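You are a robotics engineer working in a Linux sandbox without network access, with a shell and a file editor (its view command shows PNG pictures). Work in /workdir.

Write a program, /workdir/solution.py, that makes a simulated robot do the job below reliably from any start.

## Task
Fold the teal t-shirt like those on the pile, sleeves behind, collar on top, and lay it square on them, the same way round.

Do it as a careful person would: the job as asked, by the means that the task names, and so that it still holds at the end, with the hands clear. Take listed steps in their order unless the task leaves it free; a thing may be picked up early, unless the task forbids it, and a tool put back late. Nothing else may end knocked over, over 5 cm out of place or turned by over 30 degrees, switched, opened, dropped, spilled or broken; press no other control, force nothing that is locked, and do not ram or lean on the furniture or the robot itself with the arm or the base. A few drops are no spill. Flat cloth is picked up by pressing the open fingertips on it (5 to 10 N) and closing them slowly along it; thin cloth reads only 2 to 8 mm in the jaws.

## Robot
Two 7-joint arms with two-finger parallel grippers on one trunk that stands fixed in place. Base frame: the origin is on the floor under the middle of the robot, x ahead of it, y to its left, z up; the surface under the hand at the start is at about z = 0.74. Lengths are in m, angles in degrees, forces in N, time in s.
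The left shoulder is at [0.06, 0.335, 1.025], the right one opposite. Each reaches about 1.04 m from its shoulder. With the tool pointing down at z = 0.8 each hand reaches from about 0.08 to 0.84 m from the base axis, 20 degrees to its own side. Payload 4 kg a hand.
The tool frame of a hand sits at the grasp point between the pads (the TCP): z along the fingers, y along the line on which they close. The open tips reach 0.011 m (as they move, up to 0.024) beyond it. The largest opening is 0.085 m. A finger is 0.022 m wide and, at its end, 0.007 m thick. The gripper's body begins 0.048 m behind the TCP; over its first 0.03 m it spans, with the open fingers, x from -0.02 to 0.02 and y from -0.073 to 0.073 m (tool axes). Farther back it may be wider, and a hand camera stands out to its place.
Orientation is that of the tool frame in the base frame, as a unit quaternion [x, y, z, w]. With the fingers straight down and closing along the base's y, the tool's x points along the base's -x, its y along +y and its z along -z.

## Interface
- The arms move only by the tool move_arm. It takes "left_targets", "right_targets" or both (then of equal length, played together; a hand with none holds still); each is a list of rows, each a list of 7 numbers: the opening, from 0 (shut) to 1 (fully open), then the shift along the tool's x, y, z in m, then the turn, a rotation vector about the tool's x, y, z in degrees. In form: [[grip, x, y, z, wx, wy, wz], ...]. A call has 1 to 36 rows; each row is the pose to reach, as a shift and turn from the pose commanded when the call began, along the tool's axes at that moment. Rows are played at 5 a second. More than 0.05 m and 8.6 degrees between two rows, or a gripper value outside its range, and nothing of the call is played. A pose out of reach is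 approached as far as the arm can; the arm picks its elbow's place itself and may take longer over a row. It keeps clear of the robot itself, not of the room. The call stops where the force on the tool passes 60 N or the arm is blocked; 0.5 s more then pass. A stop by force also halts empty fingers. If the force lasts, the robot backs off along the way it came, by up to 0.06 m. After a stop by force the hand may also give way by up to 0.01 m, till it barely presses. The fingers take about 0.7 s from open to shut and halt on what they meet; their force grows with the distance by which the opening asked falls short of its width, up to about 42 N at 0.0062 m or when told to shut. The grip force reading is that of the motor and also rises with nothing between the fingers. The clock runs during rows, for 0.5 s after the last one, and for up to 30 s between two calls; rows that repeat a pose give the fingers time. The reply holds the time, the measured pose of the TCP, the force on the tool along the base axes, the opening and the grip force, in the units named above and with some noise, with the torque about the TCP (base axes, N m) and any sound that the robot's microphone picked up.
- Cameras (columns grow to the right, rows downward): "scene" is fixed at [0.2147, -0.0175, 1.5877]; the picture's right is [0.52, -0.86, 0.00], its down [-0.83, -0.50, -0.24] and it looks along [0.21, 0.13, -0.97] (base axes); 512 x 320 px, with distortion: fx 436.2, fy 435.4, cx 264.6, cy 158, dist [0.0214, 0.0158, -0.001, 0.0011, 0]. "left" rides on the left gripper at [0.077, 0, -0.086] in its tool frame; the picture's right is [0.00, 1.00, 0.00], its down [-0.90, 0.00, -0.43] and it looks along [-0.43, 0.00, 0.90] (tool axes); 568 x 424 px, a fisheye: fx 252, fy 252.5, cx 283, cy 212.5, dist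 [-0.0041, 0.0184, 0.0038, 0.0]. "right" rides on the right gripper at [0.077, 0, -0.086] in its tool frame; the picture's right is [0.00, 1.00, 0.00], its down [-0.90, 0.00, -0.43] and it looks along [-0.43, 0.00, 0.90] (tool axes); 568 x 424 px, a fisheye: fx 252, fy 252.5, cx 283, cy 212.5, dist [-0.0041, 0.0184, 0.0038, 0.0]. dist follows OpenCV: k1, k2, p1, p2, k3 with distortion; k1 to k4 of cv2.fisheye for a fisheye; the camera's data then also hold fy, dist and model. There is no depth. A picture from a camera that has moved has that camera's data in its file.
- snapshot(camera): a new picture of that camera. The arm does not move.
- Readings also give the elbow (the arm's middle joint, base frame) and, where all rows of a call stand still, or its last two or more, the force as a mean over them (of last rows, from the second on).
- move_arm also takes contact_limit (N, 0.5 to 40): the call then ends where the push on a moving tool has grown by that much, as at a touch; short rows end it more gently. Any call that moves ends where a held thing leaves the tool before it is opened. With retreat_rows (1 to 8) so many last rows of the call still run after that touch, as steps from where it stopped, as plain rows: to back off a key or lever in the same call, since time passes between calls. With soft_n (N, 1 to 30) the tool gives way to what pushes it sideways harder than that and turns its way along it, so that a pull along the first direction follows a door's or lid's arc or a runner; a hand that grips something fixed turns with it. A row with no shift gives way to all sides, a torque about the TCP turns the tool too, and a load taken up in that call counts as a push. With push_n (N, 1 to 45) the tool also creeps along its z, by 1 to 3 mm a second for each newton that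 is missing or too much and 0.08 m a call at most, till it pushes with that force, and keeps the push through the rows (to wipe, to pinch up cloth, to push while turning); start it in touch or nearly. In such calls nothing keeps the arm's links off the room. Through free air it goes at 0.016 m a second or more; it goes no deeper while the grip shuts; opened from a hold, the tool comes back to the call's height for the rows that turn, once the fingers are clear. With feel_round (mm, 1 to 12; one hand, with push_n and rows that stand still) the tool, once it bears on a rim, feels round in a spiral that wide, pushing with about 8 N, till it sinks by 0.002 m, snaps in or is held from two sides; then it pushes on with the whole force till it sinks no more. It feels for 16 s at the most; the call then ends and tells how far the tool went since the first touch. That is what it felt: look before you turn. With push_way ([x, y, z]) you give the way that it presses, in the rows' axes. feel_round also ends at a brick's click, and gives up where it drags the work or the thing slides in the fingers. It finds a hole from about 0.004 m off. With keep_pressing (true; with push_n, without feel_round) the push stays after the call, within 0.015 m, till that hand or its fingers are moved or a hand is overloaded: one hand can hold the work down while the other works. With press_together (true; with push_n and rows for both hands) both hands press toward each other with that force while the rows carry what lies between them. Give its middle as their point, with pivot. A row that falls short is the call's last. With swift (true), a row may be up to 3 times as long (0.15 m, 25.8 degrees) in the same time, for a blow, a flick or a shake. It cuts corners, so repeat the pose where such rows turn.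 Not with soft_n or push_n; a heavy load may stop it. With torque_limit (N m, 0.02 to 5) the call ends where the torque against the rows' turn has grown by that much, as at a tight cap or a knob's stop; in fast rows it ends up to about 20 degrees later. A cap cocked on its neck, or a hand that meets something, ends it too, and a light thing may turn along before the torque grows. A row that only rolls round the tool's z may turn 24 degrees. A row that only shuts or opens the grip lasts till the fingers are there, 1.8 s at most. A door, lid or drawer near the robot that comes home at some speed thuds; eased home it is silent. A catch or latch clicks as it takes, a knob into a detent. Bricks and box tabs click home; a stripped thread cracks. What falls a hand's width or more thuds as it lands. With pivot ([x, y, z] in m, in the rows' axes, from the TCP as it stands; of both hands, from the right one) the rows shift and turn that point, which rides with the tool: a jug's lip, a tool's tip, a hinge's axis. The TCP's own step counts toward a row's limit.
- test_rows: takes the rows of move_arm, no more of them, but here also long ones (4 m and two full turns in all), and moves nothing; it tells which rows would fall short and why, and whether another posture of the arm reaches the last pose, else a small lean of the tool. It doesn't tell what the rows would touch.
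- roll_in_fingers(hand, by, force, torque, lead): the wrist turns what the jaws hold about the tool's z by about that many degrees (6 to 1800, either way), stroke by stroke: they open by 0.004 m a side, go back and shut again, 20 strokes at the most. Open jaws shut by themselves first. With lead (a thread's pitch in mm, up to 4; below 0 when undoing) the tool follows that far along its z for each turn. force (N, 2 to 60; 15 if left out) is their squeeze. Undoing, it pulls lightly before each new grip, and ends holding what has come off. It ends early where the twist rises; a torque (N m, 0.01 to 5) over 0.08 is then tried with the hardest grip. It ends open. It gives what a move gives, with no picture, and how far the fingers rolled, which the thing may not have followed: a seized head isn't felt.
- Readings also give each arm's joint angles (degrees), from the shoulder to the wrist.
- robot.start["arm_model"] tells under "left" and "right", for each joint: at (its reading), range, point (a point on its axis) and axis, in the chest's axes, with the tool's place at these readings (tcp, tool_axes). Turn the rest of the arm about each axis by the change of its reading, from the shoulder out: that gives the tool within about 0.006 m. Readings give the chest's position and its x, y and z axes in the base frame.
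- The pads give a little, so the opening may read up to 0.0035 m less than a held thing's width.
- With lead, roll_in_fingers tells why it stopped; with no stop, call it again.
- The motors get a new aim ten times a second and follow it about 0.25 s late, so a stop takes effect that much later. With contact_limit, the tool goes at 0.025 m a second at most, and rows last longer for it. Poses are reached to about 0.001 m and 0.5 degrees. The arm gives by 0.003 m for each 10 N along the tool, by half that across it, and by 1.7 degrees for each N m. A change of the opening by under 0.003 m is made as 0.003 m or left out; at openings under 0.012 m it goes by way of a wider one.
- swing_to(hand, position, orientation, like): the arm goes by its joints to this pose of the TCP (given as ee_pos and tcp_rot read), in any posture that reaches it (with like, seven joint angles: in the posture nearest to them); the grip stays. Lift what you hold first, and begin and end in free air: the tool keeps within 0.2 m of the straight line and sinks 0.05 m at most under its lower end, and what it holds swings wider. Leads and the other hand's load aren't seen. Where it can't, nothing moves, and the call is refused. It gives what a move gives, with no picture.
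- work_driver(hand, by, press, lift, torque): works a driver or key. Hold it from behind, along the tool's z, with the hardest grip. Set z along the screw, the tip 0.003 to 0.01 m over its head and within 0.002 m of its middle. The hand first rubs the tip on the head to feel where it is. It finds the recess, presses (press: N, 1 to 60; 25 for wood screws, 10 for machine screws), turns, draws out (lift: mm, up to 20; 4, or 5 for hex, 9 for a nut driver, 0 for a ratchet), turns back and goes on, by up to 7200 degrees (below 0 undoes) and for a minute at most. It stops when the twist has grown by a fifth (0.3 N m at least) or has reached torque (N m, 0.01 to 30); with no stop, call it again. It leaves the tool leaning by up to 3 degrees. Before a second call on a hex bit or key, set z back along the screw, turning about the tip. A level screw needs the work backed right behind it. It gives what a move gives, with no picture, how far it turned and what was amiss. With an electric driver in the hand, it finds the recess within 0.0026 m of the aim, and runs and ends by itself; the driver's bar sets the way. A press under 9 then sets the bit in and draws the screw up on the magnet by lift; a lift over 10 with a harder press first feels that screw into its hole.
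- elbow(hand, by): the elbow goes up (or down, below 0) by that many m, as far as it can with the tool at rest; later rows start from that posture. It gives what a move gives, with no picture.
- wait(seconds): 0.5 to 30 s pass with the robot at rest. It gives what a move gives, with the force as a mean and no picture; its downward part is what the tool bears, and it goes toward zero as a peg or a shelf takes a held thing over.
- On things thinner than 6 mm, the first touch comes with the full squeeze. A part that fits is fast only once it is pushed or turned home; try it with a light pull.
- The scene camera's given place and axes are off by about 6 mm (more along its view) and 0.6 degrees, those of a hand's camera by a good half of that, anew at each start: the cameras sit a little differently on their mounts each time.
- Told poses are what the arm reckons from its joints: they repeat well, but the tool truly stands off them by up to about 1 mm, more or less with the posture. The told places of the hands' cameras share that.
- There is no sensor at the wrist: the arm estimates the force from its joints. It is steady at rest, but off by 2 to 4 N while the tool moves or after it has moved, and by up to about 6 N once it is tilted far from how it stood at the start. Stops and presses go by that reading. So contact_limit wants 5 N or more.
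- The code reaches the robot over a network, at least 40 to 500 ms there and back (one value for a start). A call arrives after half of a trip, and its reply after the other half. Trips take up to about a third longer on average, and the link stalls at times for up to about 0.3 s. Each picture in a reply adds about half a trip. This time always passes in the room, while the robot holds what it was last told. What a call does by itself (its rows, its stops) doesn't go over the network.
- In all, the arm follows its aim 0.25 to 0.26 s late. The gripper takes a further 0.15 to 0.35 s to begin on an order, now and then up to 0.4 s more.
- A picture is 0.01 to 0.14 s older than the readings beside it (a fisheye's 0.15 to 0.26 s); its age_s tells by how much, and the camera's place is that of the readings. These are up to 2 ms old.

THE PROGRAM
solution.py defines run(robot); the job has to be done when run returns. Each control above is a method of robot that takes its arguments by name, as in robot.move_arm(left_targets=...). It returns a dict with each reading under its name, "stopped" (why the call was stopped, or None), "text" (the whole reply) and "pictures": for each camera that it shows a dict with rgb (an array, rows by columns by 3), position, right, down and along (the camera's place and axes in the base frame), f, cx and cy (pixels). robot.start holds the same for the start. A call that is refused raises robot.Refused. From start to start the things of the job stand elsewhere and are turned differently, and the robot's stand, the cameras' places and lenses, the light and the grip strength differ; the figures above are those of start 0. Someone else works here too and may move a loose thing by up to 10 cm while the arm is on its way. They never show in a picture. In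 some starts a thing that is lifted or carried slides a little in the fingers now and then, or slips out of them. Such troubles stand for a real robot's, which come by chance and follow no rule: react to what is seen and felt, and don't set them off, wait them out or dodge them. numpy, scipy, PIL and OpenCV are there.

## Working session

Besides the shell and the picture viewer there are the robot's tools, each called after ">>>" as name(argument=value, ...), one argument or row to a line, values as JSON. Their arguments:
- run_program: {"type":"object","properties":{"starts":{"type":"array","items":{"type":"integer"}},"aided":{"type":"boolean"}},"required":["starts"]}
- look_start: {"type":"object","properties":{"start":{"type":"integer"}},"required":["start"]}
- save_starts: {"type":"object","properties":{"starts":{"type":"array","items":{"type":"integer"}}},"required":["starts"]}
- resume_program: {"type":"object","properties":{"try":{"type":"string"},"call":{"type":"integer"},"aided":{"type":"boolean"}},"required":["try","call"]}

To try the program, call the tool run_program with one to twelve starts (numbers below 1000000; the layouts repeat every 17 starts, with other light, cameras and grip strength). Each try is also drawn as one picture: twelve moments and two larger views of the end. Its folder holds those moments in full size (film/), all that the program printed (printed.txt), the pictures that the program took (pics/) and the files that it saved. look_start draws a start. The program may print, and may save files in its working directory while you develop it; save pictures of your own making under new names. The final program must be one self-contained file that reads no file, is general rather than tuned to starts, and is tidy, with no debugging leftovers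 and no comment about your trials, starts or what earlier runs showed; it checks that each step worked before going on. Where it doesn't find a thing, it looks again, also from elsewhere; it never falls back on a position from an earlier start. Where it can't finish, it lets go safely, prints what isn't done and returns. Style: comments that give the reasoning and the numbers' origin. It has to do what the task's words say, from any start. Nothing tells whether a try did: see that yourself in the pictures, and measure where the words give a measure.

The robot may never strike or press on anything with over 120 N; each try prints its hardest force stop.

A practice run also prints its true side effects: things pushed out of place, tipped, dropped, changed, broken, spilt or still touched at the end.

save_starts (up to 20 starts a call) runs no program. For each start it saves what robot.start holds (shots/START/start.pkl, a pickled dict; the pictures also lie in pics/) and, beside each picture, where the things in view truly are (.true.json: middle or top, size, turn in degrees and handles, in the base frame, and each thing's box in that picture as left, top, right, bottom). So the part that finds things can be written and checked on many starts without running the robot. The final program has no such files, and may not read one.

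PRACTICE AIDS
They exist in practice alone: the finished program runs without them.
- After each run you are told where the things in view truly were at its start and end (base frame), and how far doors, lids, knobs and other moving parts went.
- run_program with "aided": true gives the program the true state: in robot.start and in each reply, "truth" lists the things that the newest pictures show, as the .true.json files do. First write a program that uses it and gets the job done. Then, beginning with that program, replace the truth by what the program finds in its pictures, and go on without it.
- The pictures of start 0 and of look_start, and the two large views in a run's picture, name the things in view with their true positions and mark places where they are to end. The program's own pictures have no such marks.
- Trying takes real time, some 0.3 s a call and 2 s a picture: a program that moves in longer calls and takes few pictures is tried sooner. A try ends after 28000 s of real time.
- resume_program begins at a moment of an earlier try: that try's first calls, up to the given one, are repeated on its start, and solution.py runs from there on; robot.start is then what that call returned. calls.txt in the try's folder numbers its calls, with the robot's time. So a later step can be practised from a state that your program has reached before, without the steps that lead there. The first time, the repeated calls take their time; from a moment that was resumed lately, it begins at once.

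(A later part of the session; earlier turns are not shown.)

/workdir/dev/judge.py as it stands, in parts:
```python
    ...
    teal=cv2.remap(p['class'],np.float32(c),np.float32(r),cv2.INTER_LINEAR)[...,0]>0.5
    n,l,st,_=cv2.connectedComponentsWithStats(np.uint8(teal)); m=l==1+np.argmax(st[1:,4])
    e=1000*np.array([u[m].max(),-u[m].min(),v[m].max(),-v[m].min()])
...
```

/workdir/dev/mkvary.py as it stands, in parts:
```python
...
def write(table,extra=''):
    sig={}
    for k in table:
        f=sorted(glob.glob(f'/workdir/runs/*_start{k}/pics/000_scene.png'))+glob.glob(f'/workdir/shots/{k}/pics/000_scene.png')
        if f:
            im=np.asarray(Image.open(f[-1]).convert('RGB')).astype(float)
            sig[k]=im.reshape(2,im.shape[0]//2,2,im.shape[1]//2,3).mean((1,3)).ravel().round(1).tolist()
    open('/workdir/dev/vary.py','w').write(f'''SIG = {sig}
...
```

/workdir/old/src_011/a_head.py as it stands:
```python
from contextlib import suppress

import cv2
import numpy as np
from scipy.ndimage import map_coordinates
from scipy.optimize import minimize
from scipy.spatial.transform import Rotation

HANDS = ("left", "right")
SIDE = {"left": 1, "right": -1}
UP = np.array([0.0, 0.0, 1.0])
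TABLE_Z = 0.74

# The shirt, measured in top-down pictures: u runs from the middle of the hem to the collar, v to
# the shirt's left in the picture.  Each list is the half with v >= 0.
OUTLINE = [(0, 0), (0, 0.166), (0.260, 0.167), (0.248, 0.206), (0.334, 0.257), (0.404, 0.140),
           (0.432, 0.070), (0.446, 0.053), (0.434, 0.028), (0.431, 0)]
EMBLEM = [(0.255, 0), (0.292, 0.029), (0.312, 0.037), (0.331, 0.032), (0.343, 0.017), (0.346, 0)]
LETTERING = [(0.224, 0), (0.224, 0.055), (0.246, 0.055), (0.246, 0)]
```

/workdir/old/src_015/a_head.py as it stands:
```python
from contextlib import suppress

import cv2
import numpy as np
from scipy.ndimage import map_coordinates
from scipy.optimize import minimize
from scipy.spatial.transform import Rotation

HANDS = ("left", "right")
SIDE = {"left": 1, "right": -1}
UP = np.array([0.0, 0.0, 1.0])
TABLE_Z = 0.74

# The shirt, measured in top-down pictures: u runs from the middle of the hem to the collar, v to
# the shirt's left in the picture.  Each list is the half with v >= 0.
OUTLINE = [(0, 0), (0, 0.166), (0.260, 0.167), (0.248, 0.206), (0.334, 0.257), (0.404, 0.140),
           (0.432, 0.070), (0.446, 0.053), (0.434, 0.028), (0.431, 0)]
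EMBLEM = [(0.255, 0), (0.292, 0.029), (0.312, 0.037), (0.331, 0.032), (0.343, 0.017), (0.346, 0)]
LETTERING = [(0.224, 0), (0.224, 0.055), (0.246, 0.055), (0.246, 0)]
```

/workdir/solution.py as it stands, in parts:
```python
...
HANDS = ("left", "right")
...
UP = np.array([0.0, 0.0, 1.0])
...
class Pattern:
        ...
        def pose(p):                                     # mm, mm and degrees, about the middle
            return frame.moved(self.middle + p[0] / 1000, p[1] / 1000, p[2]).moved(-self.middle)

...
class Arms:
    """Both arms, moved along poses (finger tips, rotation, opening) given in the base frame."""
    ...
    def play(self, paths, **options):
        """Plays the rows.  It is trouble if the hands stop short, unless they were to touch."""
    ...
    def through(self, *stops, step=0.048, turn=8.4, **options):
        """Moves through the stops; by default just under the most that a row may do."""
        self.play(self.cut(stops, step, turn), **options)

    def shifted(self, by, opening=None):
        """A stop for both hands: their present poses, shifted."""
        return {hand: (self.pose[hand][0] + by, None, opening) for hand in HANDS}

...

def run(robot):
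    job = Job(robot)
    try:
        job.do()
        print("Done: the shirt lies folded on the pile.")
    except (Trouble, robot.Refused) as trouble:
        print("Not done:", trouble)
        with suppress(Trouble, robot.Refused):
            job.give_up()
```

View /workdir/runs/021_start7010/film.png

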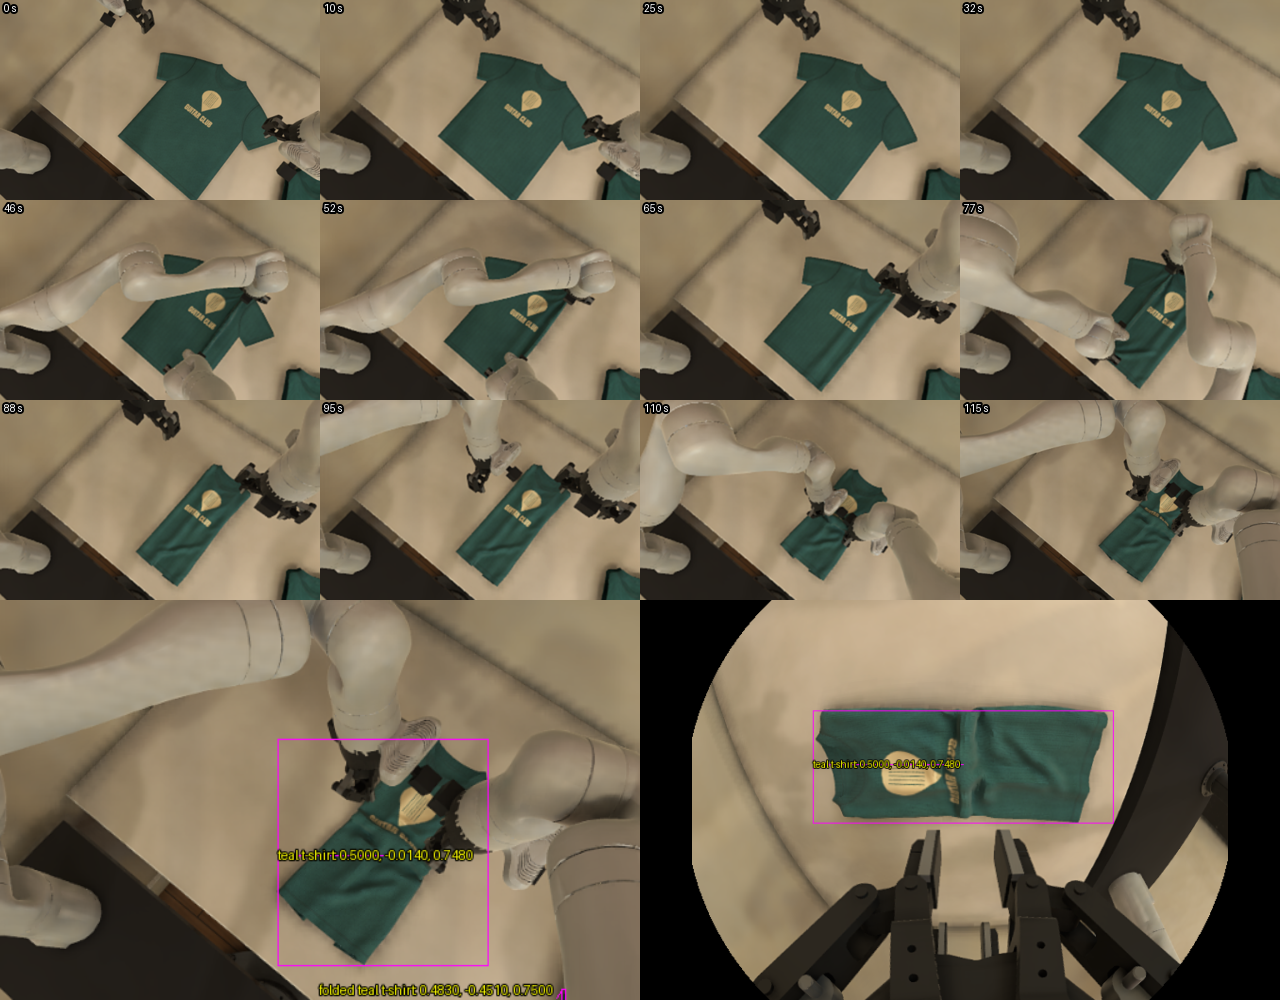

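View /tmp/c.png

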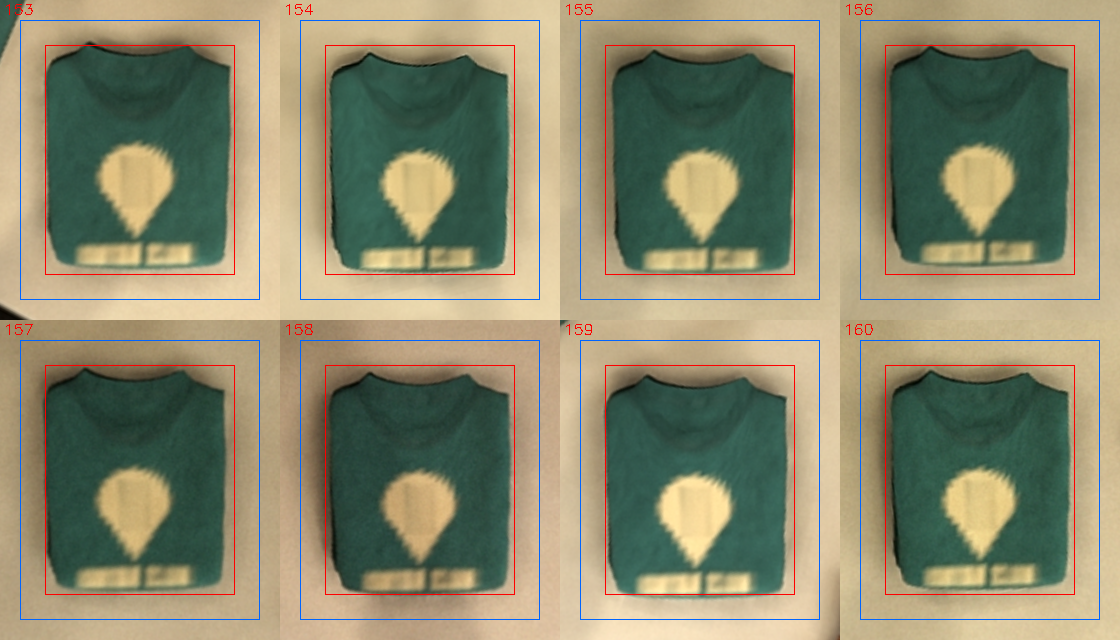

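```bash
cd /workdir && sed -i 's/m=l==1+np.argmax(st\[1:,4\])/m=l==(1+np.argmax(st[1:,4]) if n>1 else 0)/' dev/judge.py && python3 dev/judge.py 021 >/dev/null; python3 - <<'F'
s=open('/workdir/old/final_a.py').read()
s=s[:s.index('def run(robot):')]+'''
def run(robot):
    arms = Arms(robot, robot.start)
    def show(tag):
        r = arms.reply
        print(tag, r["time_s"], *[(r[h + "_ee_pos"], r[h + "_ft_force"], r[h + "_grip_width"], r[h + "_gripper_force"]) for h in HANDS], r["stopped"])
    show("start")
    opening = 0.64
    closing = [opening] * 4 + list(np.linspace(opening, 0.17, 5)[1:]) + [0.0] * 3
    try:
        arms.play({hand: [(*arms.pose[hand][:2], g) for g in closing] for hand in HANDS}, push_n=8.5)
        print(arms.reply["text"][:600])
    except robot.Refused as e:
        print("REFUSED", e)
        arms = Arms(robot, robot.wait(seconds=0.5))
    show("after")
    arms.through(arms.shifted(0 * UP)); show("still")
    arms.through(arms.shifted(0.03 * UP)); show("up")
'''
open('/workdir/solution.py','w').write(s)
F
```

```text
(no output)
```

>>> resume_program(
  try="021_start7010",
  call=51,
)

```text
start 7010: the program ran to its end; ended at 111 s after 3 calls; force stops 0; side effects: club tee is still touched; picture: runs/022_start7010/film.png
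truly, at the start (base frame, m): teal t-shirt middle [0.504, -0.009, 0.742], its own corners (two of the hem, then the upper outer ends) [[0.278, 0.165, 0.742], [0.267, -0.167, 0.742], [0.61, -0.265, 0.743], [0.627, 0.239, 0.743]], the middle of its top edge [0.707, -0.016, 0.742], 100% lying open; folded teal t-shirt middle [0.475, -0.461, 0.771], turned -71.0 degrees; folded teal t-shirt middle [0.483, -0.451, 0.75], turned -73.0 degrees
truly, at the end (base frame, m): teal t-shirt middle [0.497, -0.014, 0.751], its own corners (two of the hem, then the upper outer ends) [[0.298, 0.023, 0.742], [0.298, -0.052, 0.742], [0.599, 0.038, 0.742], [0.581, -0.078, 0.745]], the middle of its top edge [0.673, -0.016, 0.742], 44% lying open; folded teal t-shirt middle [0.483, -0.451, 0.75], turned -73.0 degrees; folded teal t-shirt middle [0.475, -0.461, 0.771], turned -71.0 degrees
start 100.1 ([0.4843, 0.0457, 0.7746], [-1.5, -0.5, 1.0], 0.0542, 0.0) ([0.48, -0.0779, 0.7741], [-0.9, -0.6, 1.2], 0.0552, 0.1) None
time_s: 109.7
left_ee_pos: [0.4849, 0.0422, 0.7689]
left_tcp_rot: [-0.691, 0.717, -0.065, -0.063]
left_ft_force: [-1.8, -0.8, 9.0]
left_mean force: [-2.13, -0.42, 7.98]
left_wrist_torque: [-0.04, -0.04, 0.04]
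left_grip_width: 0.0084
left_gripper_force: 7.7
left_joint angles: [30.3, 44.6, 2.9, 98.5, -20.6, 33.7, 80.7]
left_elbow: [0.318, 0.186, 1.3241]
right_ee_pos: [0.4809, -0.0751, 0.769]
right_tcp_rot: [-0.693, 0.715, 0.062, 0.067]
right_ft_force: [-0.3, -0.1, 8.5]
right_mean force: [-0.84, -0.23, 8.0]
right_wrist_torque: [-0.02, -0.17, -0.03]
right_grip_width: 0.0081
right_gripper_force: 10
after 109.7 ([0.4849, 0.0422, 0.7689], [-1.8, -0.8, 9.0], 0.0084, 7.7) ([0.4809, -0.0751, 0.769], [-0.3, -0.1, 8.5], 0.0081, 10.9) None
still 110.4 ([0.4849, 0.0422, 0.7689], [-1.8, -0.9, 9.0], 0.0084, 7.7) ([0.4809, -0.0751, 0.769], [-0.3, -0.1, 8.5], 0.0081, 11.6) None
up 111.2 ([0.4847, 0.0436, 0.7937], [-1.3, -0.5, -0.3], 0.0077, 6.0) ([0.4795, -0.076, 0.7934], [0.3, 0.7, -1.2], 0.0077, 9.7) None
```

View /tmp/c.png

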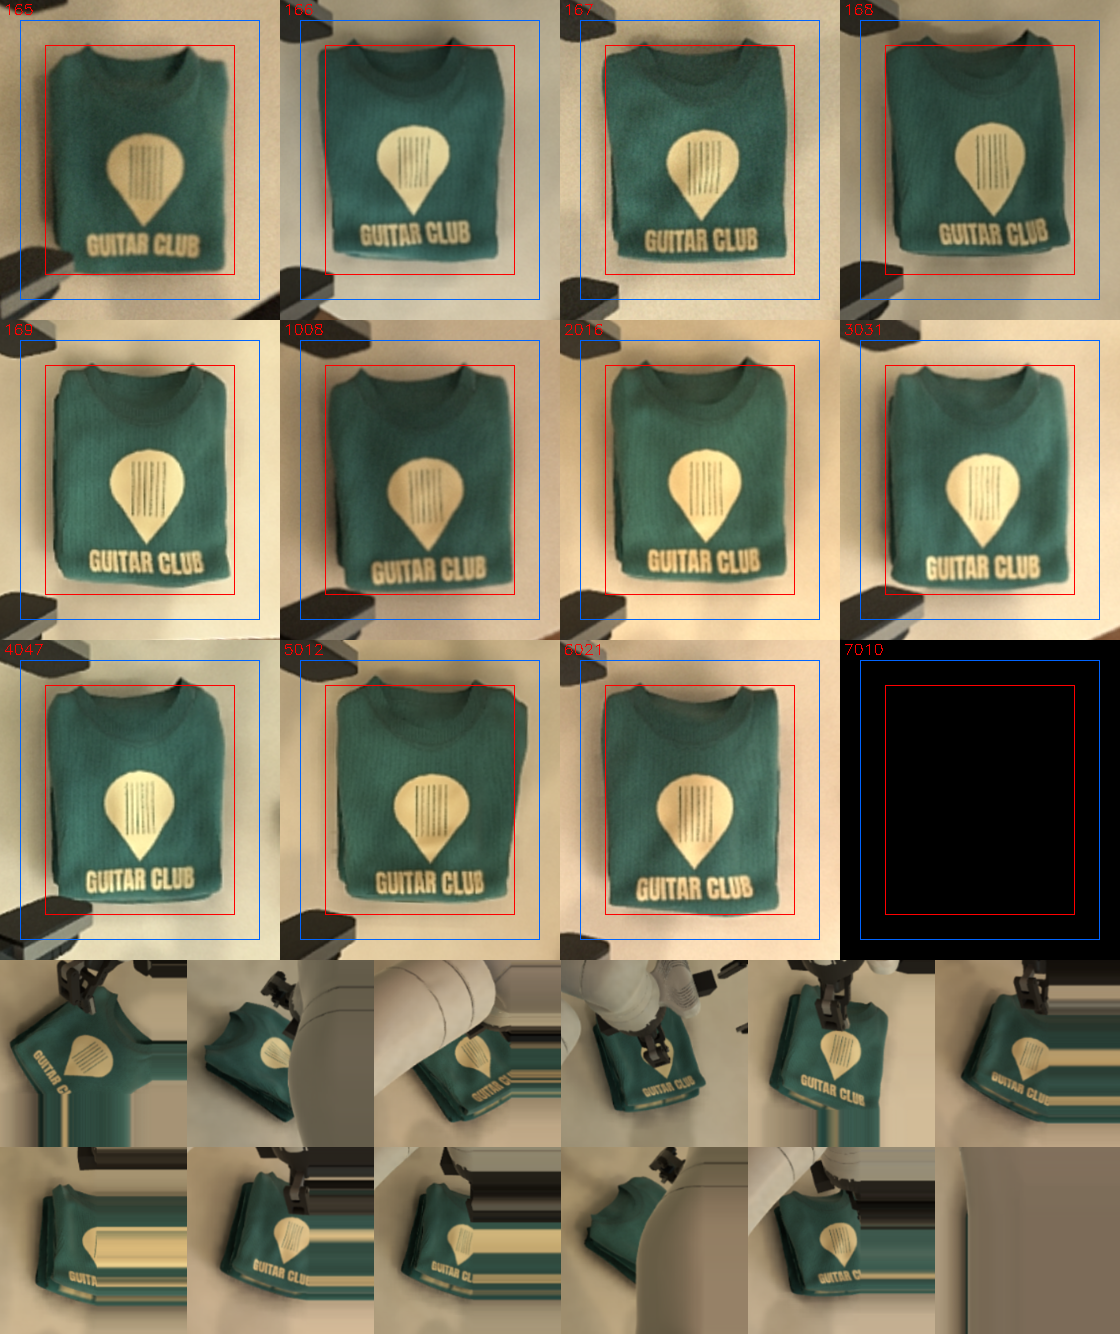

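```bash
cd /workdir; ./build.sh final; md5sum solution.py old/final_a.py; cat build.sh; cat src/c_motion.py
```

```text
747 solution.py
9a7971f7e422f9d7f20ff99615315f0d  solution.py
9a7971f7e422f9d7f20ff99615315f0d  old/final_a.py
#!/bin/bash
cd /workdir
if [ "$1" = final ]; then cat src/a_head.py src/b_vision.py src/c_motion.py src/d_job.py | grep -v '# dev$' > solution.py
else cat src/a_head.py dev/hooks.py dev/vary.py src/b_vision.py src/c_motion.py src/d_job.py > solution.py; fi
python3 -m py_compile solution.py && wc -l solution.py


# ---------------------------------------------------------------------------------- moving

SHOULDER = {"left": np.array([0.06, 0.335, 1.025]), "right": np.array([0.06, -0.335, 1.025])}
TIP = 0.024                  # the shut finger tips, beyond the TCP
WRIST = 0.334                # from the finger tips back to the wrist's middle (arm model)
REACH = (0.275, 0.715)       # shoulder to wrist: the elbow's range gives 0.243 to 0.735


class Trouble(Exception):
    """A step did not work."""


def pointing_down(yaw, tilt=(0.0, 0.0)):
    """The tool straight down, closing along the base's y turned by yaw, then tilted so that the
    tips point along the level vector tilt, by its length in degrees."""
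    upright = Rotation.from_euler("z", yaw, degrees=True) * Rotation.from_quat([0, 1, 0, 0])
    return Rotation.from_rotvec(np.asarray(tilt) @ [[0, -1, 0], [1, 0, 0]], degrees=True) * upright


def wrist(tip, rot):
    return np.asarray(tip) - WRIST * rot.apply(UP)


def strain(hand, tip, rot):
    """By how much the wrist would lie outside the arm's comfortable reach (m), for each rotation."""
    distance = np.linalg.norm(wrist(tip, rot) - SHOULDER[hand], axis=-1)
    return np.maximum(np.maximum(REACH[0] - distance, distance - REACH[1]), 0.0)


class Arms:
    """Both arms, moved along poses (finger tips, rotation, opening) given in the base frame."""

    def __init__(self, robot, reply):
        self.robot, self.reply = robot, reply
        self.pose = {}
        for hand in HANDS:
            opening = self.width(hand) / 0.085           # nearly shut jaws may hold cloth: keep it
            self.pose[hand] = (*self.measured(hand), min(opening, 1.0) if opening > 0.15 else 0.0)

    def width(self, hand):
        return self.reply[hand + "_grip_width"]

    def measured(self, hand):
        rot = Rotation.from_quat(self.reply[hand + "_tcp_rot"])
        return np.array(self.reply[hand + "_ee_pos"]) + TIP * rot.apply(UP), rot

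    def rows(self, paths):
        """The poses as move_arm wants them: steps of the TCP from the pose commanded last."""
        result = {}
        for hand, path in paths.items():
            tip, rot, _ = self.pose[hand]
            back = rot.inv()
            result[hand + "_targets"] = [
                [float(g), *map(float, back.apply(p - TIP * r.apply(UP) - tip) + TIP * UP),
                 *map(float, (back * r).as_rotvec(degrees=True))] for p, r, g in path]
        return result

    def cut(self, stops, step, turn):
        """Cuts the way through the stops, each {hand: pose}, into rows of at most step (m) and
        turn (degrees).  None in a pose keeps what was before."""
        here = {hand: self.pose[hand] for hand in stops[0]}
        paths = {hand: [] for hand in here}
        for stop in stops:
            there, spin, count = {}, {}, 1
            for hand, pose in here.items():
                there[hand] = tuple(old if new is None else new for old, new in zip(pose, stop[hand]))
                spin[hand] = (pose[1].inv() * there[hand][1]).as_rotvec()
                angle = np.linalg.norm(spin[hand])
                length = np.linalg.norm(there[hand][0] - pose[0]) + TIP * angle
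                count = max(count, int(np.ceil(max(length / step, np.degrees(angle) / turn))))
            for hand in here:
                (p, r, _), (q, _, g) = here[hand], there[hand]
                paths[hand] += [(p + (q - p) * t, r * Rotation.from_rotvec(spin[hand] * t), g)
                                for t in np.arange(1, count + 1) / count]
            here = there
        return paths

    def play(self, paths, **options):
        """Plays the rows.  It is trouble if the hands stop short, unless they were to touch."""
        for first in range(0, len(next(iter(paths.values()))), 36):          # 36 rows a call
            part = {hand: path[first:first + 36] for hand, path in paths.items()}
            self.reply = self.robot.move_arm(**self.rows(part), **options)
            note_reply(self.reply)  # dev
            stopped, short = self.reply["stopped"], False
            for hand, path in part.items():
                tip, rot = self.measured(hand)
                shift, turn = np.linalg.norm(tip - path[-1][0]), (rot.inv() * path[-1][1]).magnitude()
                # A stop, a push or a pose out of reach leaves the arm commanded to where it is.
                exact = shift < 0.003 and turn < 0.02 and not stopped and not options
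                self.pose[hand] = path[-1] if exact else (tip, rot, path[-1][2])
                short |= not options and (shift > 0.012 or turn > 0.08)      # ten times the usual
            if short or (stopped and "contact_limit" not in options):
                note("NOT ARRIVED", self.reply["text"])  # dev
                raise Trouble(stopped or "a pose was out of reach")

    def through(self, *stops, step=0.048, turn=8.4, **options):
        """Moves through the stops; by default just under the most that a row may do."""
        self.play(self.cut(stops, step, turn), **options)

    def shifted(self, by, opening=None):
        """A stop for both hands: their present poses, shifted."""
        return {hand: (self.pose[hand][0] + by, None, opening) for hand in HANDS}

    def rise(self, z):
        """Takes the hands straight up to at least this height."""
        lacking = {hand: max(z - self.pose[hand][0][2], 0.0) for hand in HANDS}
        if any(lacking.values()):
            self.through({hand: (self.pose[hand][0] + lacking[hand] * UP, None, None) for hand in HANDS})

    def fault(self, *stops):
        """What the robot has against a way through these stops, or None."""
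        text = self.robot.test_rows(**self.rows(self.cut(stops, 1.0, 90)))["text"]
        return text if "short" in text else None

    def swing(self, hand, tip, rot, like):
        """Takes one arm to a pose by its joints, into the posture nearest to like."""
        self.reply = self.robot.swing_to(hand=hand, position=(tip - TIP * rot.apply(UP)).tolist(),
                                         orientation=rot.as_quat().tolist(), like=like)
        note_reply(self.reply)  # dev
        self.pose[hand] = (*self.measured(hand), self.pose[hand][2])
        if self.reply["stopped"]:
            raise Trouble(self.reply["stopped"])

    def picture(self, camera):
        """A new picture, with its pixels classed."""
        pic = dict(self.robot.snapshot(camera=camera)["pictures"][camera])
        pic["class"] = classify(pic["rgb"])
        return pic

    def pictures(self):
        return [self.picture(hand) for hand in HANDS]
```

```bash
cd /workdir; cat src/d_job.py
```

```text
# ---------------------------------------------------------------------------------- the job

# The shirts on the pile, measured like the open one: 0.176 wide, and folded across 0.222 from
# the hem, so that their middle is 0.332 from it.
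HALF_WIDTH, PILE_FOLD, MIDDLE = 0.088, 0.222, 0.332
ROUNDING = 0.008             # the pile's edges are rounded: its outline lies this far under its top
EMPTY = 0.0015               # shut jaws read 0 when empty, and 2 mm or more on cloth

# A side fold is pinched a finger's width inside the hem and the shoulder seam (u, v), and 2 to
# 3 mm inside the pile's half width, because the folds spread a little while the shirt hangs.
FOLD_ENDS = ((0.02, 0.086), (0.407, 0.085))
# The fold line's way (inward, up), for the first and the second side.  It rises until the 0.17 m
# long sleeve hangs free, dips till the cuff touches, and returns at 45 degrees, which pays the
# flap out flat under the body.  The second goes up on an arc round the first fold, so that its
# sleeve is lifted over the first one rather than dragged across it.
LIFTS = (((0.21, 0.20), (0.20, 0.155), (0.135, 0.13)),
         ((0.05, 0.115), (0.11, 0.16), (0.19, 0.172), (0.18, 0.15), (0.135, 0.125)))
HEM_SHARE = 0.68             # the flap is only 0.08 wide at the hem, so that end goes less far

CROSS_FOLD = 0.215           # 7 mm before the pile's fold: the turn of the layers takes that up
# The side flaps reach in to about 0.025 from the centre line.  Hands 0.058 from it grip the
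# middle of each flap; leaning out by 10 degrees they keep the left camera off the right gripper.
GRIP_SPAN, PINCH_LEAN = 0.058, 10
CARRY_LEAN = 29              # about 20 degrees more turn the hanging flaps inward (see holding)
HANGING = 0.238              # the fold over the pile's top: the longer half is 0.231 from it
# The fold's way onto the pile (u from the pile's middle, height over its top).  The hanging ends
# touch at the far edge first.  Coming down at 40 degrees keeps the halves taut and drags nothing.
# It ends 0.03 short of the near edge, which is the length of the loop in the jaws.
LAYING = ((0.141, 0.208), (0.046, 0.128), (-0.044, 0.048), (-0.080, 0.017))
# Letting go there (u, up, opening): the fingers comb that loop out toward the near edge, rising
# as they go so as not to draw the top half along.
RELEASE = ((0, 0, 0.3), (-0.012, 0.010, 0.35), (-0.03, 0.02, 0.35), (-0.03, 0.06, 0.35))

TABLE_MIDDLE = (0.49, 0.03)  # the middle of what both hands reach
# Wrists in the middle of their last joint's range, which puts the cameras on the far side.
POSTURE = {"left": [4, 21, -25, 68, 10, 89, -26], "right": [12, 25, -25, 63, 12, 91, -34]}
# Turning and leaning the left hand swings its elbow out toward the wall: begin with it inboard.
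ELBOW_IN = [26, 22, 14, 95, -19, 61, 80]


class Job:
    def __init__(self, robot):
        self.arms = Arms(robot, robot.start)
        self.shirt = self.view = None                    # the shirt's frame, and the last view of it
        self.pile = self.pile_top = None                 # the top shirt's frame, as if unfolded
        self.tucked = []                                 # the sides (1 left, -1 right) done
        self.lean = dict.fromkeys(HANDS, CARRY_LEAN)     # the least that each hand may lean now
        self.alarm = None                                # where a close look last placed the shirt

    # ------------------------------------------------------------------------------ finding

    @staticmethod
    def lookout(hand, over):
        """From 0.47 m up, a camera sees the whole shirt past its own fingers."""
        return (np.array([over[0] + 0.02, over[1] + 0.15 * SIDE[hand], TABLE_Z + 0.36]),
                pointing_down(180, (4, 0)), 1.0)

    def look_at_shirt(self, tucked):
        """The pattern of the shirt with these sides tucked in, and a view at its height."""
        return (Pattern(*(HALF_WIDTH if side in tucked else 1.0 for side in (1, -1))),
                TopView(self.arms.pictures(), TABLE_Z + 0.003 + 0.0025 * len(tucked)))

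    def find_shirt(self, tucked):
        """Finds the shirt, from other places if need be.  Half of its border has to be seen, and
        over three quarters of that must be right (a fit of 0.55), or it is no flat shirt."""
        avoid = None if self.pile is None else covered(self.pile, (0.2, 0.46), (-0.11, 0.11))
        for shift in ((0, 0), (0.08, 0.05), (0.03, -0.12), (-0.08, 0)):
            self.arms.rise(TABLE_Z + 0.12)
            self.arms.through({hand: self.lookout(hand, np.add(TABLE_MIDDLE, shift)) for hand in HANDS})
            pattern, view = self.look_at_shirt(tucked)
            frame = pattern.find(view, self.shirt, 0.25, 45, avoid)
            fit, seen = pattern.score(view, frame)
            note("shirt", shift, frame.origin, frame.yaw, fit, seen)  # dev
            if fit > 0.55 and seen > 0.5:
                self.shirt, self.view = frame, view
                return
        raise Trouble("the shirt cannot be made out, or lies crumpled")

    def shirt_is_still_there(self):
        """A last look, from just above the cloth.  At so flat an angle a ripple shifts the edges
        by a centimetre or two, so an alarm that merely repeats after a look from above is void."""
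        pattern, view = self.look_at_shirt(self.tucked)
        frame = pattern.find(view, self.shirt, 0.12, 20)
        note("HOVER", frame.gap(self.shirt), pattern.score(view, frame), pattern.score(view, self.shirt))  # dev
        still = frame.gap(self.shirt) < 0.018 or (self.alarm and frame.gap(self.alarm) < 0.018)
        self.alarm = None if still else frame
        return still

    def find_pile(self):
        """Finds the pile from afar, feels how high it is, and places it from straight above."""
        arms = self.arms
        pattern = Pattern(HALF_WIDTH, HALF_WIDTH, PILE_FOLD)
        avoid = covered(self.shirt, (0.1, 0.45), (-0.15, 0.15))
        for y in (TABLE_MIDDLE[1], -0.2, -0.4, TABLE_MIDDLE[1]):
            tip, rot, _ = self.lookout("right", (TABLE_MIDDLE[0], y))
            arms.through({"right": (tip, rot, 1.0)})
            view = TopView([arms.picture("right")], TABLE_Z + 0.035)         # about two shirts high
            rough = pattern.find(view, avoid=avoid)
            note("rough", rough.xy(MIDDLE, 0.0), rough.yaw, pattern.score(view, rough))  # dev
            if pattern.score(view, rough)[0] < 0.45:
                continue
            # Shut finger tips come down slowly from above any likely pile, to a light touch.
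            arms.through({"right": (rough.at(MIDDLE, 0.0, TABLE_Z + 0.14), rot, 0.0)})
            arms.through({"right": (rough.at(MIDDLE, 0.0, TABLE_Z + 0.005), rot, 0.0)}, contact_limit=6)
            touch = arms.measured("right")[0]
            top = touch[2]
            # 0.03 m back, the camera is nearly over the pile and the fingers are clear of it.
            above = np.append(rough.xy(MIDDLE, 0.0) - (0.03, 0.0), top + 0.26)
            arms.through({"right": (touch + 0.04 * UP, rot, 0.0)}, {"right": (above, rot, 1.0)})
            view = TopView([arms.picture("right")], top - ROUNDING)
            frame = pattern.find(view, rough)
            note("pile", frame.xy(MIDDLE, 0.0), frame.yaw, top, pattern.score(view, frame))  # dev
            # The touch must have met the pile, not the table beside it.
            if top > TABLE_Z + 0.012 and pattern.score(view, frame)[0] > 0.6:
                self.pile, self.pile_top = frame, top
                return
        raise Trouble("the pile cannot be made out")

    # ------------------------------------------------------------------------------ holding

    def pinch(self, grips, z, opening, push, least):
        """Pinches up a loop of the cloth at height z, at each hand's (place, rotation).  False,
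        with nothing held, if the shirt has been moved or less than least comes into the jaws."""
        arms = self.arms

        def above(hands, height):
            # The height is that of the leaning fingers' lowest corner: 0.011 m is half their width,
            # and 0.05 m the outside of a fully open finger.
            return {hand: (np.append(xy, z + height + 0.011 * abs(rot.apply([1, 0, 0])[2])
                                     + opening * 0.05 * abs(rot.apply([0, 1, 0])[2])), rot, opening)
                    for hand, (xy, rot) in grips.items() if hand in hands}

        arms.through(above(HANDS, 0.08), above(HANDS, 0.035), above(HANDS, 0.035))
        if not self.shirt_is_still_there():
            return False
        empty = HANDS
        for force in (push, 10):                         # 10 N is the most that is meant for cloth
            arms.through(above(empty, 0.003))
            # Four rows for the push to build up, then closing in steps gathers all the layers.
            closing = [opening] * 4 + list(np.linspace(opening, 0.17, 5)[1:]) + [0.0] * 3
            rows = {hand: [(*arms.pose[hand][:2], g) for g in closing] for hand in empty}
            arms.play(rows, push_n=force)
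            note("PINCH", [(arms.width(h), arms.reply[h + "_gripper_force"]) for h in HANDS])  # dev
            empty = [hand for hand in HANDS if arms.width(hand) < least]
            if not empty:
                return True
            arms.through(above(empty, 0.02), above(empty, 0.02), step=0.01)
        self.let_go()
        return False

    def carry(self, *stops, **pace):
        """Moves with the cloth.  False if a hand has lost it."""
        try:
            self.arms.through(*stops, **pace)
        except Trouble:
            if min(map(self.arms.width, HANDS)) > EMPTY:
                raise
        note("HELD", [self.arms.width(h) for h in HANDS])  # dev
        return min(map(self.arms.width, HANDS)) > EMPTY

    def let_go(self):
        """Opens just wide enough to free the loop, so that the fingers don't spread the fold."""
        self.arms.through(*(self.arms.shifted(up * UP, 0.35) for up in (0.0, 0.06)), step=0.02)

    def put_down(self):
        """Lowers the cloth where it hangs, to the table or onto what lies there, and lets go."""
        drop = min(self.arms.pose[hand][0][2] for hand in HANDS) - (TABLE_Z + 0.012)
        self.arms.through(self.arms.shifted(-max(drop, 0.0) * UP), contact_limit=8)
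        self.let_go()

    # ------------------------------------------------------------------------------ the sides

    @staticmethod
    def fold_ways(shirt, side, lift, drag, ripple):
        """The ways of a fold line's hem end and shoulder end, from the pinch to the release.  The
        line is laid down further out by drag, and pinched further in at the hem by ripple."""
        (u0, v0), (u1, v1) = FOLD_ENDS
        # (outward, up) of the hem end and of the shoulder end.  They leave the table steeply, and
        # land 0.01 m outward, which draws the body smooth.
        steps = [((-ripple, 0), (0, 0)), ((-ripple - 0.01, 0.03), (-0.01, 0.03))]
        steps += [((drag - HEM_SHARE * inward, HEM_SHARE * up), (drag - inward, up))
                  for inward, up in lift]
        steps += [((drag + out, up),) * 2 for out, up in ((-0.03, 0.037), (0.01, 0.012))]
        hem_way, shoulder_way = [], []
        for hem, shoulder in steps:
            # In the air each hand pulls 4 mm to keep the line straight; a slanting line is shorter.
            taut = 0.004 - np.sum(np.subtract(hem, shoulder) ** 2) / (4 * (u1 - u0)) if hem[1] else 0.0
            hem_way.append(shirt.at(u0 - taut, side * (v0 + hem[0]), TABLE_Z + hem[1]))
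            shoulder_way.append(shirt.at(u1 + taut, side * (v1 + shoulder[0]), TABLE_Z + shoulder[1]))
        return hem_way, shoulder_way

    def plan_tuck(self, shirt, side, lift, drag=0.0, ripple=0.0):
        """Both ways of sharing out the fold line's ends, as (cost, stops), the better first.  The
        cost is in degrees of lean; a centimetre out of reach counts as 30 of them."""
        ways = self.fold_ways(shirt, side, lift, drag, ripple)
        # A hand leans only along the line, so that both fingers touch, and only for its reach.
        leans = np.arange(-20, 46, 2)
        rots = pointing_down(shirt.yaw + 180, np.outer(leans, shirt.u))
        plans = []
        for near, far in (HANDS, HANDS[::-1]):
            stops, cost = [{} for _ in ways[0]], 0.0
            for hand, way in zip((near, far), ways):
                prices = abs(leans) + 3000 * np.max([strain(hand, tip, rots) for tip in way], axis=0)
                cost += prices.min()
                for stop, tip in zip(stops, way):
                    stop[hand] = (tip, rots[int(np.argmin(prices))], 0.0)
            # Seen from above, the far arm passes the near wrist: 0.2 m is ample, 0.12 m tight.
            room = 1.0
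            for stop in stops:
                p, q = (wrist(*stop[hand][:2])[:2] - SHOULDER[far][:2] for hand in (near, far))
                room = min(room, SIDE[near] * (q[0] * p[1] - q[1] * p[0]) / np.linalg.norm(q))
            plans.append((cost + 400 * max(0.2 - room, 0) + 3000 * max(0.12 - room, 0), stops))
        return sorted(plans, key=lambda plan: plan[0])

    def next_side(self):
        """The side to tuck next, and how far to drag the shirt that way while doing so, which
        brings one that lies far to the side into the reach of both arms."""
        if self.tucked:
            return -self.tucked[0], 0.0

        def cost(choice):
            side, drag = choice
            return (400 * drag + self.plan_tuck(self.shirt, side, LIFTS[0], drag)[0][0]
                    + self.plan_tuck(self.shirt.moved(0, side * drag), -side, LIFTS[1])[0][0])

        return min(((side, drag) for side in (1, -1) for drag in np.arange(0, 0.19, 0.02)), key=cost)

    def tuck(self):
        """Folds one side and its sleeve behind the shirt, and sees that they are gone."""
        arms = self.arms
        side, drag = self.next_side()
        for _ in range(4):
            # A ripple in the body draws the edge in, by less than a pinched loop's 0.018 m.  Going
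            # by the edge keeps the flap's width.
            edge = np.median(side_edge(self.view, self.shirt, side, np.array([0.015, 0.03, 0.045])))
            ripple = np.clip(HEM - edge, 0.0, 0.018)
            note("RIPPLE", ripple)  # dev
            for _, stops in self.plan_tuck(self.shirt, side, LIFTS[len(self.tucked)], drag, ripple):
                hover = {hand: (tip + 0.08 * UP, rot, g) for hand, (tip, rot, g) in stops[0].items()}
                note("plan", side, list(hover), "drag", drag, [round(np.degrees(np.arccos(min(1, -w[1].apply(UP)[2])))) for w in hover.values()], arms.fault(hover, *stops))  # dev
                if not arms.fault(hover, *stops):
                    break
            else:
                raise Trouble("the fold line is out of reach")
            # 36 mm of cloth make a loop of both layers, which reads 2 mm or more.
            grips = {hand: (tip[:2], rot) for hand, (tip, rot, _) in stops[0].items()}
            if not self.pinch(grips, TABLE_Z + 0.002, opening=0.42, push=7.5, least=0.002):
                self.find_shirt(self.tucked)
                side, drag = self.next_side()
                continue
            if not (self.carry(*stops[1:-2], step=0.028) and self.carry(*stops[-2:], step=0.025)):
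                arms.through(stops[-1], step=0.025)      # put down what is still held
            self.let_go()
            self.find_shirt(self.tucked + [side])
            stations = np.array([0.02, 0.11, 0.21, 0.31, 0.40])  # dev
            note("EDGES", side_edge(self.view, self.shirt, 1, stations), side_edge(self.view, self.shirt, -1, stations))  # dev
            note_truth(self, 'side%d' % side, self.shirt)  # dev
            # Nothing may stick out by more than 0.015 m.
            beside = side * (HALF_WIDTH + np.array([0.015, 0.035]))
            note("OUTSIDE", teal_share(self.view, self.shirt, (0.0, 0.42), beside))  # dev
            if teal_share(self.view, self.shirt, (0.0, 0.42), beside) < 0.05:
                self.tucked.append(side)
                return
            drag = 0.0
        raise Trouble("a side of the shirt would not stay behind it")

    # ------------------------------------------------------------------------------ the stack

    @staticmethod
    def across(frame, hand, lean, back=0.0):
        """The tool closing along the shirt, its wrist leaning out to its own side and back."""
        return (Rotation.from_rotvec(np.multiply.outer(-back, np.append(frame.v, 0)), degrees=True)
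                * pointing_down(frame.yaw + 90, np.multiply.outer(-SIDE[hand] * lean, frame.v)))

    def holding(self, frame, u, z):
        """Both hands holding the cross fold at u and z.  Leaning out turns the gripped cloth so
        that the hanging flaps swing inward and stay shut.  A hand leans further where its reach
        needs it, and then comes back by 10 degrees at most, or the flap would swing open."""
        stop = {}
        for hand in HANDS:
            lean, back = (grid.ravel() for grid in np.meshgrid(np.arange(self.lean[hand], 66, 1.5),
                                                               np.arange(-30, 41, 1.5)))
            # The loop's middle, 0.01 m up the fingers, keeps its place; 2 mm more keep the fold taut.
            v = GRIP_SPAN + 0.002 - 0.01 * (np.sin(np.radians(lean)) - np.sin(np.radians(PINCH_LEAN)))
            rots = self.across(frame, hand, lean, back)
            tips = np.column_stack([frame.xy(u, SIDE[hand] * v), np.full(len(v), z)])
            # Reach comes first; after that, the least turn away from the usual lean.
            cost = 1e5 * strain(hand, tips, rots) + (lean - CARRY_LEAN) ** 2 + 2 * back ** 2
            best = int(np.argmin(cost))
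            stop[hand] = (tips[best], rots[best], 0.0)
            self.lean[hand] = max(self.lean[hand], lean[best] - 10)
            note("   lean", hand, lean[best], back[best])  # dev
        return stop

    def pick_up(self):
        """Lifts the strip by its cross fold, so that its halves hang back to back."""
        arms = self.arms
        for _ in range(4):
            # The hands go by the strip's own edges, to get as much of one flap as of the other.
            stations = CROSS_FOLD + np.arange(-0.04, 0.041, 0.02)
            left, right = (np.median(side_edge(self.view, self.shirt, side, stations))
                           for side in (1, -1))
            strip = self.shirt.moved(CROSS_FOLD, np.clip((left - right) / 2, -0.015, 0.015))
            grips = {hand: (strip.xy(0.0, SIDE[hand] * GRIP_SPAN), self.across(strip, hand, PINCH_LEAN))
                     for hand in HANDS}
            # The hands make their quarter turns well apart and well above the cloth.
            ready = {hand: (strip.at(0, 0.11 * SIDE[hand], TABLE_Z + 0.21), grips[hand][1], 0.64)
                     for hand in HANDS}
            arms.swing("left", *ready["left"][:2], ELBOW_IN)
            arms.through(ready)
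            # With the flaps there are twice the layers of a side fold: the lowest come up only in
            # a longer loop (54 mm), and the jaws must then read more than a side fold's 4 mm.
            if self.pinch(grips, TABLE_Z + 0.006, opening=0.64, push=8.5, least=0.005):
                if self.carry(arms.shifted(0.03 * UP), step=0.03):
                    break
                self.put_down()
            self.find_shirt(self.tucked)
        else:
            raise Trouble("the folded sides could not be pinched")
        # Rising toward the collar lets the hem half slide under the fold without a swing.
        if not self.carry(self.holding(strip, 0.1, TABLE_Z + 0.19),
                          self.holding(strip, 0.1, self.pile_top + HANGING), step=0.03):
            raise Trouble("the shirt slipped while it was lifted")

    def bring_to_pile(self):
        """Carries the shirt to beyond the pile's far edge, and looks whether the pile is still
        where it was; if that isn't clear, then again from a little further on."""
        pattern = Pattern(HALF_WIDTH, HALF_WIDTH, PILE_FOLD, hidden=0.38)    # the shirt hides the rest
        for beyond in (0.147, 0.17, 0.147, 0.19):
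            if not self.carry(self.holding(self.pile.moved(MIDDLE), beyond, self.pile_top + HANGING),
                              step=0.03, turn=6):
                raise Trouble("the shirt slipped on the way to the pile")
            view = TopView(self.arms.pictures(), self.pile_top - ROUNDING)
            frame = pattern.find(view, self.pile)
            note("pile again", frame.xy(MIDDLE, 0.0), frame.yaw, frame.gap(self.pile), pattern.score(view, frame), pattern.score(view, self.pile))  # dev
            if pattern.score(view, frame)[0] < 0.5:
                continue
            if frame.gap(self.pile) < 0.02:              # two sightings that differ by camera errors
                self.pile = self.pile.halfway(frame)
                return
            self.pile = frame
        raise Trouble("the pile cannot be made out from over it")

    def lay_on_pile(self):
        """Lays the hanging halves down from the far edge to the near one, and lets go."""
        arms, target = self.arms, self.pile.moved(MIDDLE)
        note("TARGET", target.origin, target.yaw)  # dev
        way = [self.holding(target, u, self.pile_top + up) for u, up in LAYING]
        note_truth(self, 'over')  # dev
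        if not self.carry(*way, step=0.02):
            arms.through(way[-1], step=0.02)             # one hand finishes; the last look will tell
        ahead = np.append(target.u, 0)
        combing = [arms.shifted(u * ahead + up * UP, opening) for u, up, opening in RELEASE]
        arms.through(*combing, step=0.01)

    def check_pile(self):
        """Takes the hands up and away, and looks down at the stack with the left camera."""
        arms, target = self.arms, self.pile.moved(MIDDLE)
        self.lean = dict.fromkeys(HANDS, CARRY_LEAN)
        arms.through({hand: (tip, rot, 1.0) for hand, (tip, rot, _)
                      in self.holding(target, 0.0, self.pile_top + 0.22).items()})
        note_end(self)  # dev
        view = TopView([arms.picture("left")], self.pile_top + 0.015)        # the new shirt's edges
        pattern = Pattern(HALF_WIDTH, HALF_WIDTH, PILE_FOLD)
        frame = pattern.find(view, self.pile)
        # The task allows 0.025 m: bands that begin so far outside the pile's edges must be bare,
        # and the collar and the print must show within as much of their places.
        length, width, band = MIDDLE - PILE_FOLD + 0.025, HALF_WIDTH + 0.025, np.array([0, 0.02])
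        bands = ([(end * (length + band), (-width, width)) for end in (1, -1)]
                 + [((-length, length), side * (width + band)) for side in (1, -1)])
        outside = max(teal_share(view, target, *rectangle) for rectangle in bands)
        note("CHECK", frame.gap(self.pile), pattern.score(view, frame), outside)  # dev
        if outside > 0.01 or frame.gap(self.pile) > 0.025 or pattern.score(view, frame)[0] < 0.4:
            raise Trouble("the shirt does not lie square on the pile")

    def do(self):
        for hand in HANDS:
            self.arms.swing(hand, *self.lookout(hand, TABLE_MIDDLE)[:2], POSTURE[hand])
        self.find_shirt([])
        self.find_pile()
        self.tuck()
        self.tuck()
        self.pick_up()
        self.bring_to_pile()
        self.lay_on_pile()
        self.check_pile()

    def give_up(self):
        """Lays down what is held and takes the hands off the table."""
        self.arms = Arms(self.arms.robot, self.arms.robot.wait(seconds=0.5))
        if any(self.arms.pose[hand][2] == 0 and self.arms.width(hand) > EMPTY for hand in HANDS):
            self.put_down()
        self.arms.rise(TABLE_Z + 0.2)


def run(robot):
    vary(robot, globals())  # dev
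    job = Job(robot)
    try:
        job.do()
        print("Done: the shirt lies folded on the pile.")
        inspect(job.arms, job.pile, job.pile_top)  # dev
    except (Trouble, robot.Refused) as trouble:
        print("Not done:", trouble)
        with suppress(Trouble, robot.Refused):
            job.give_up()
```

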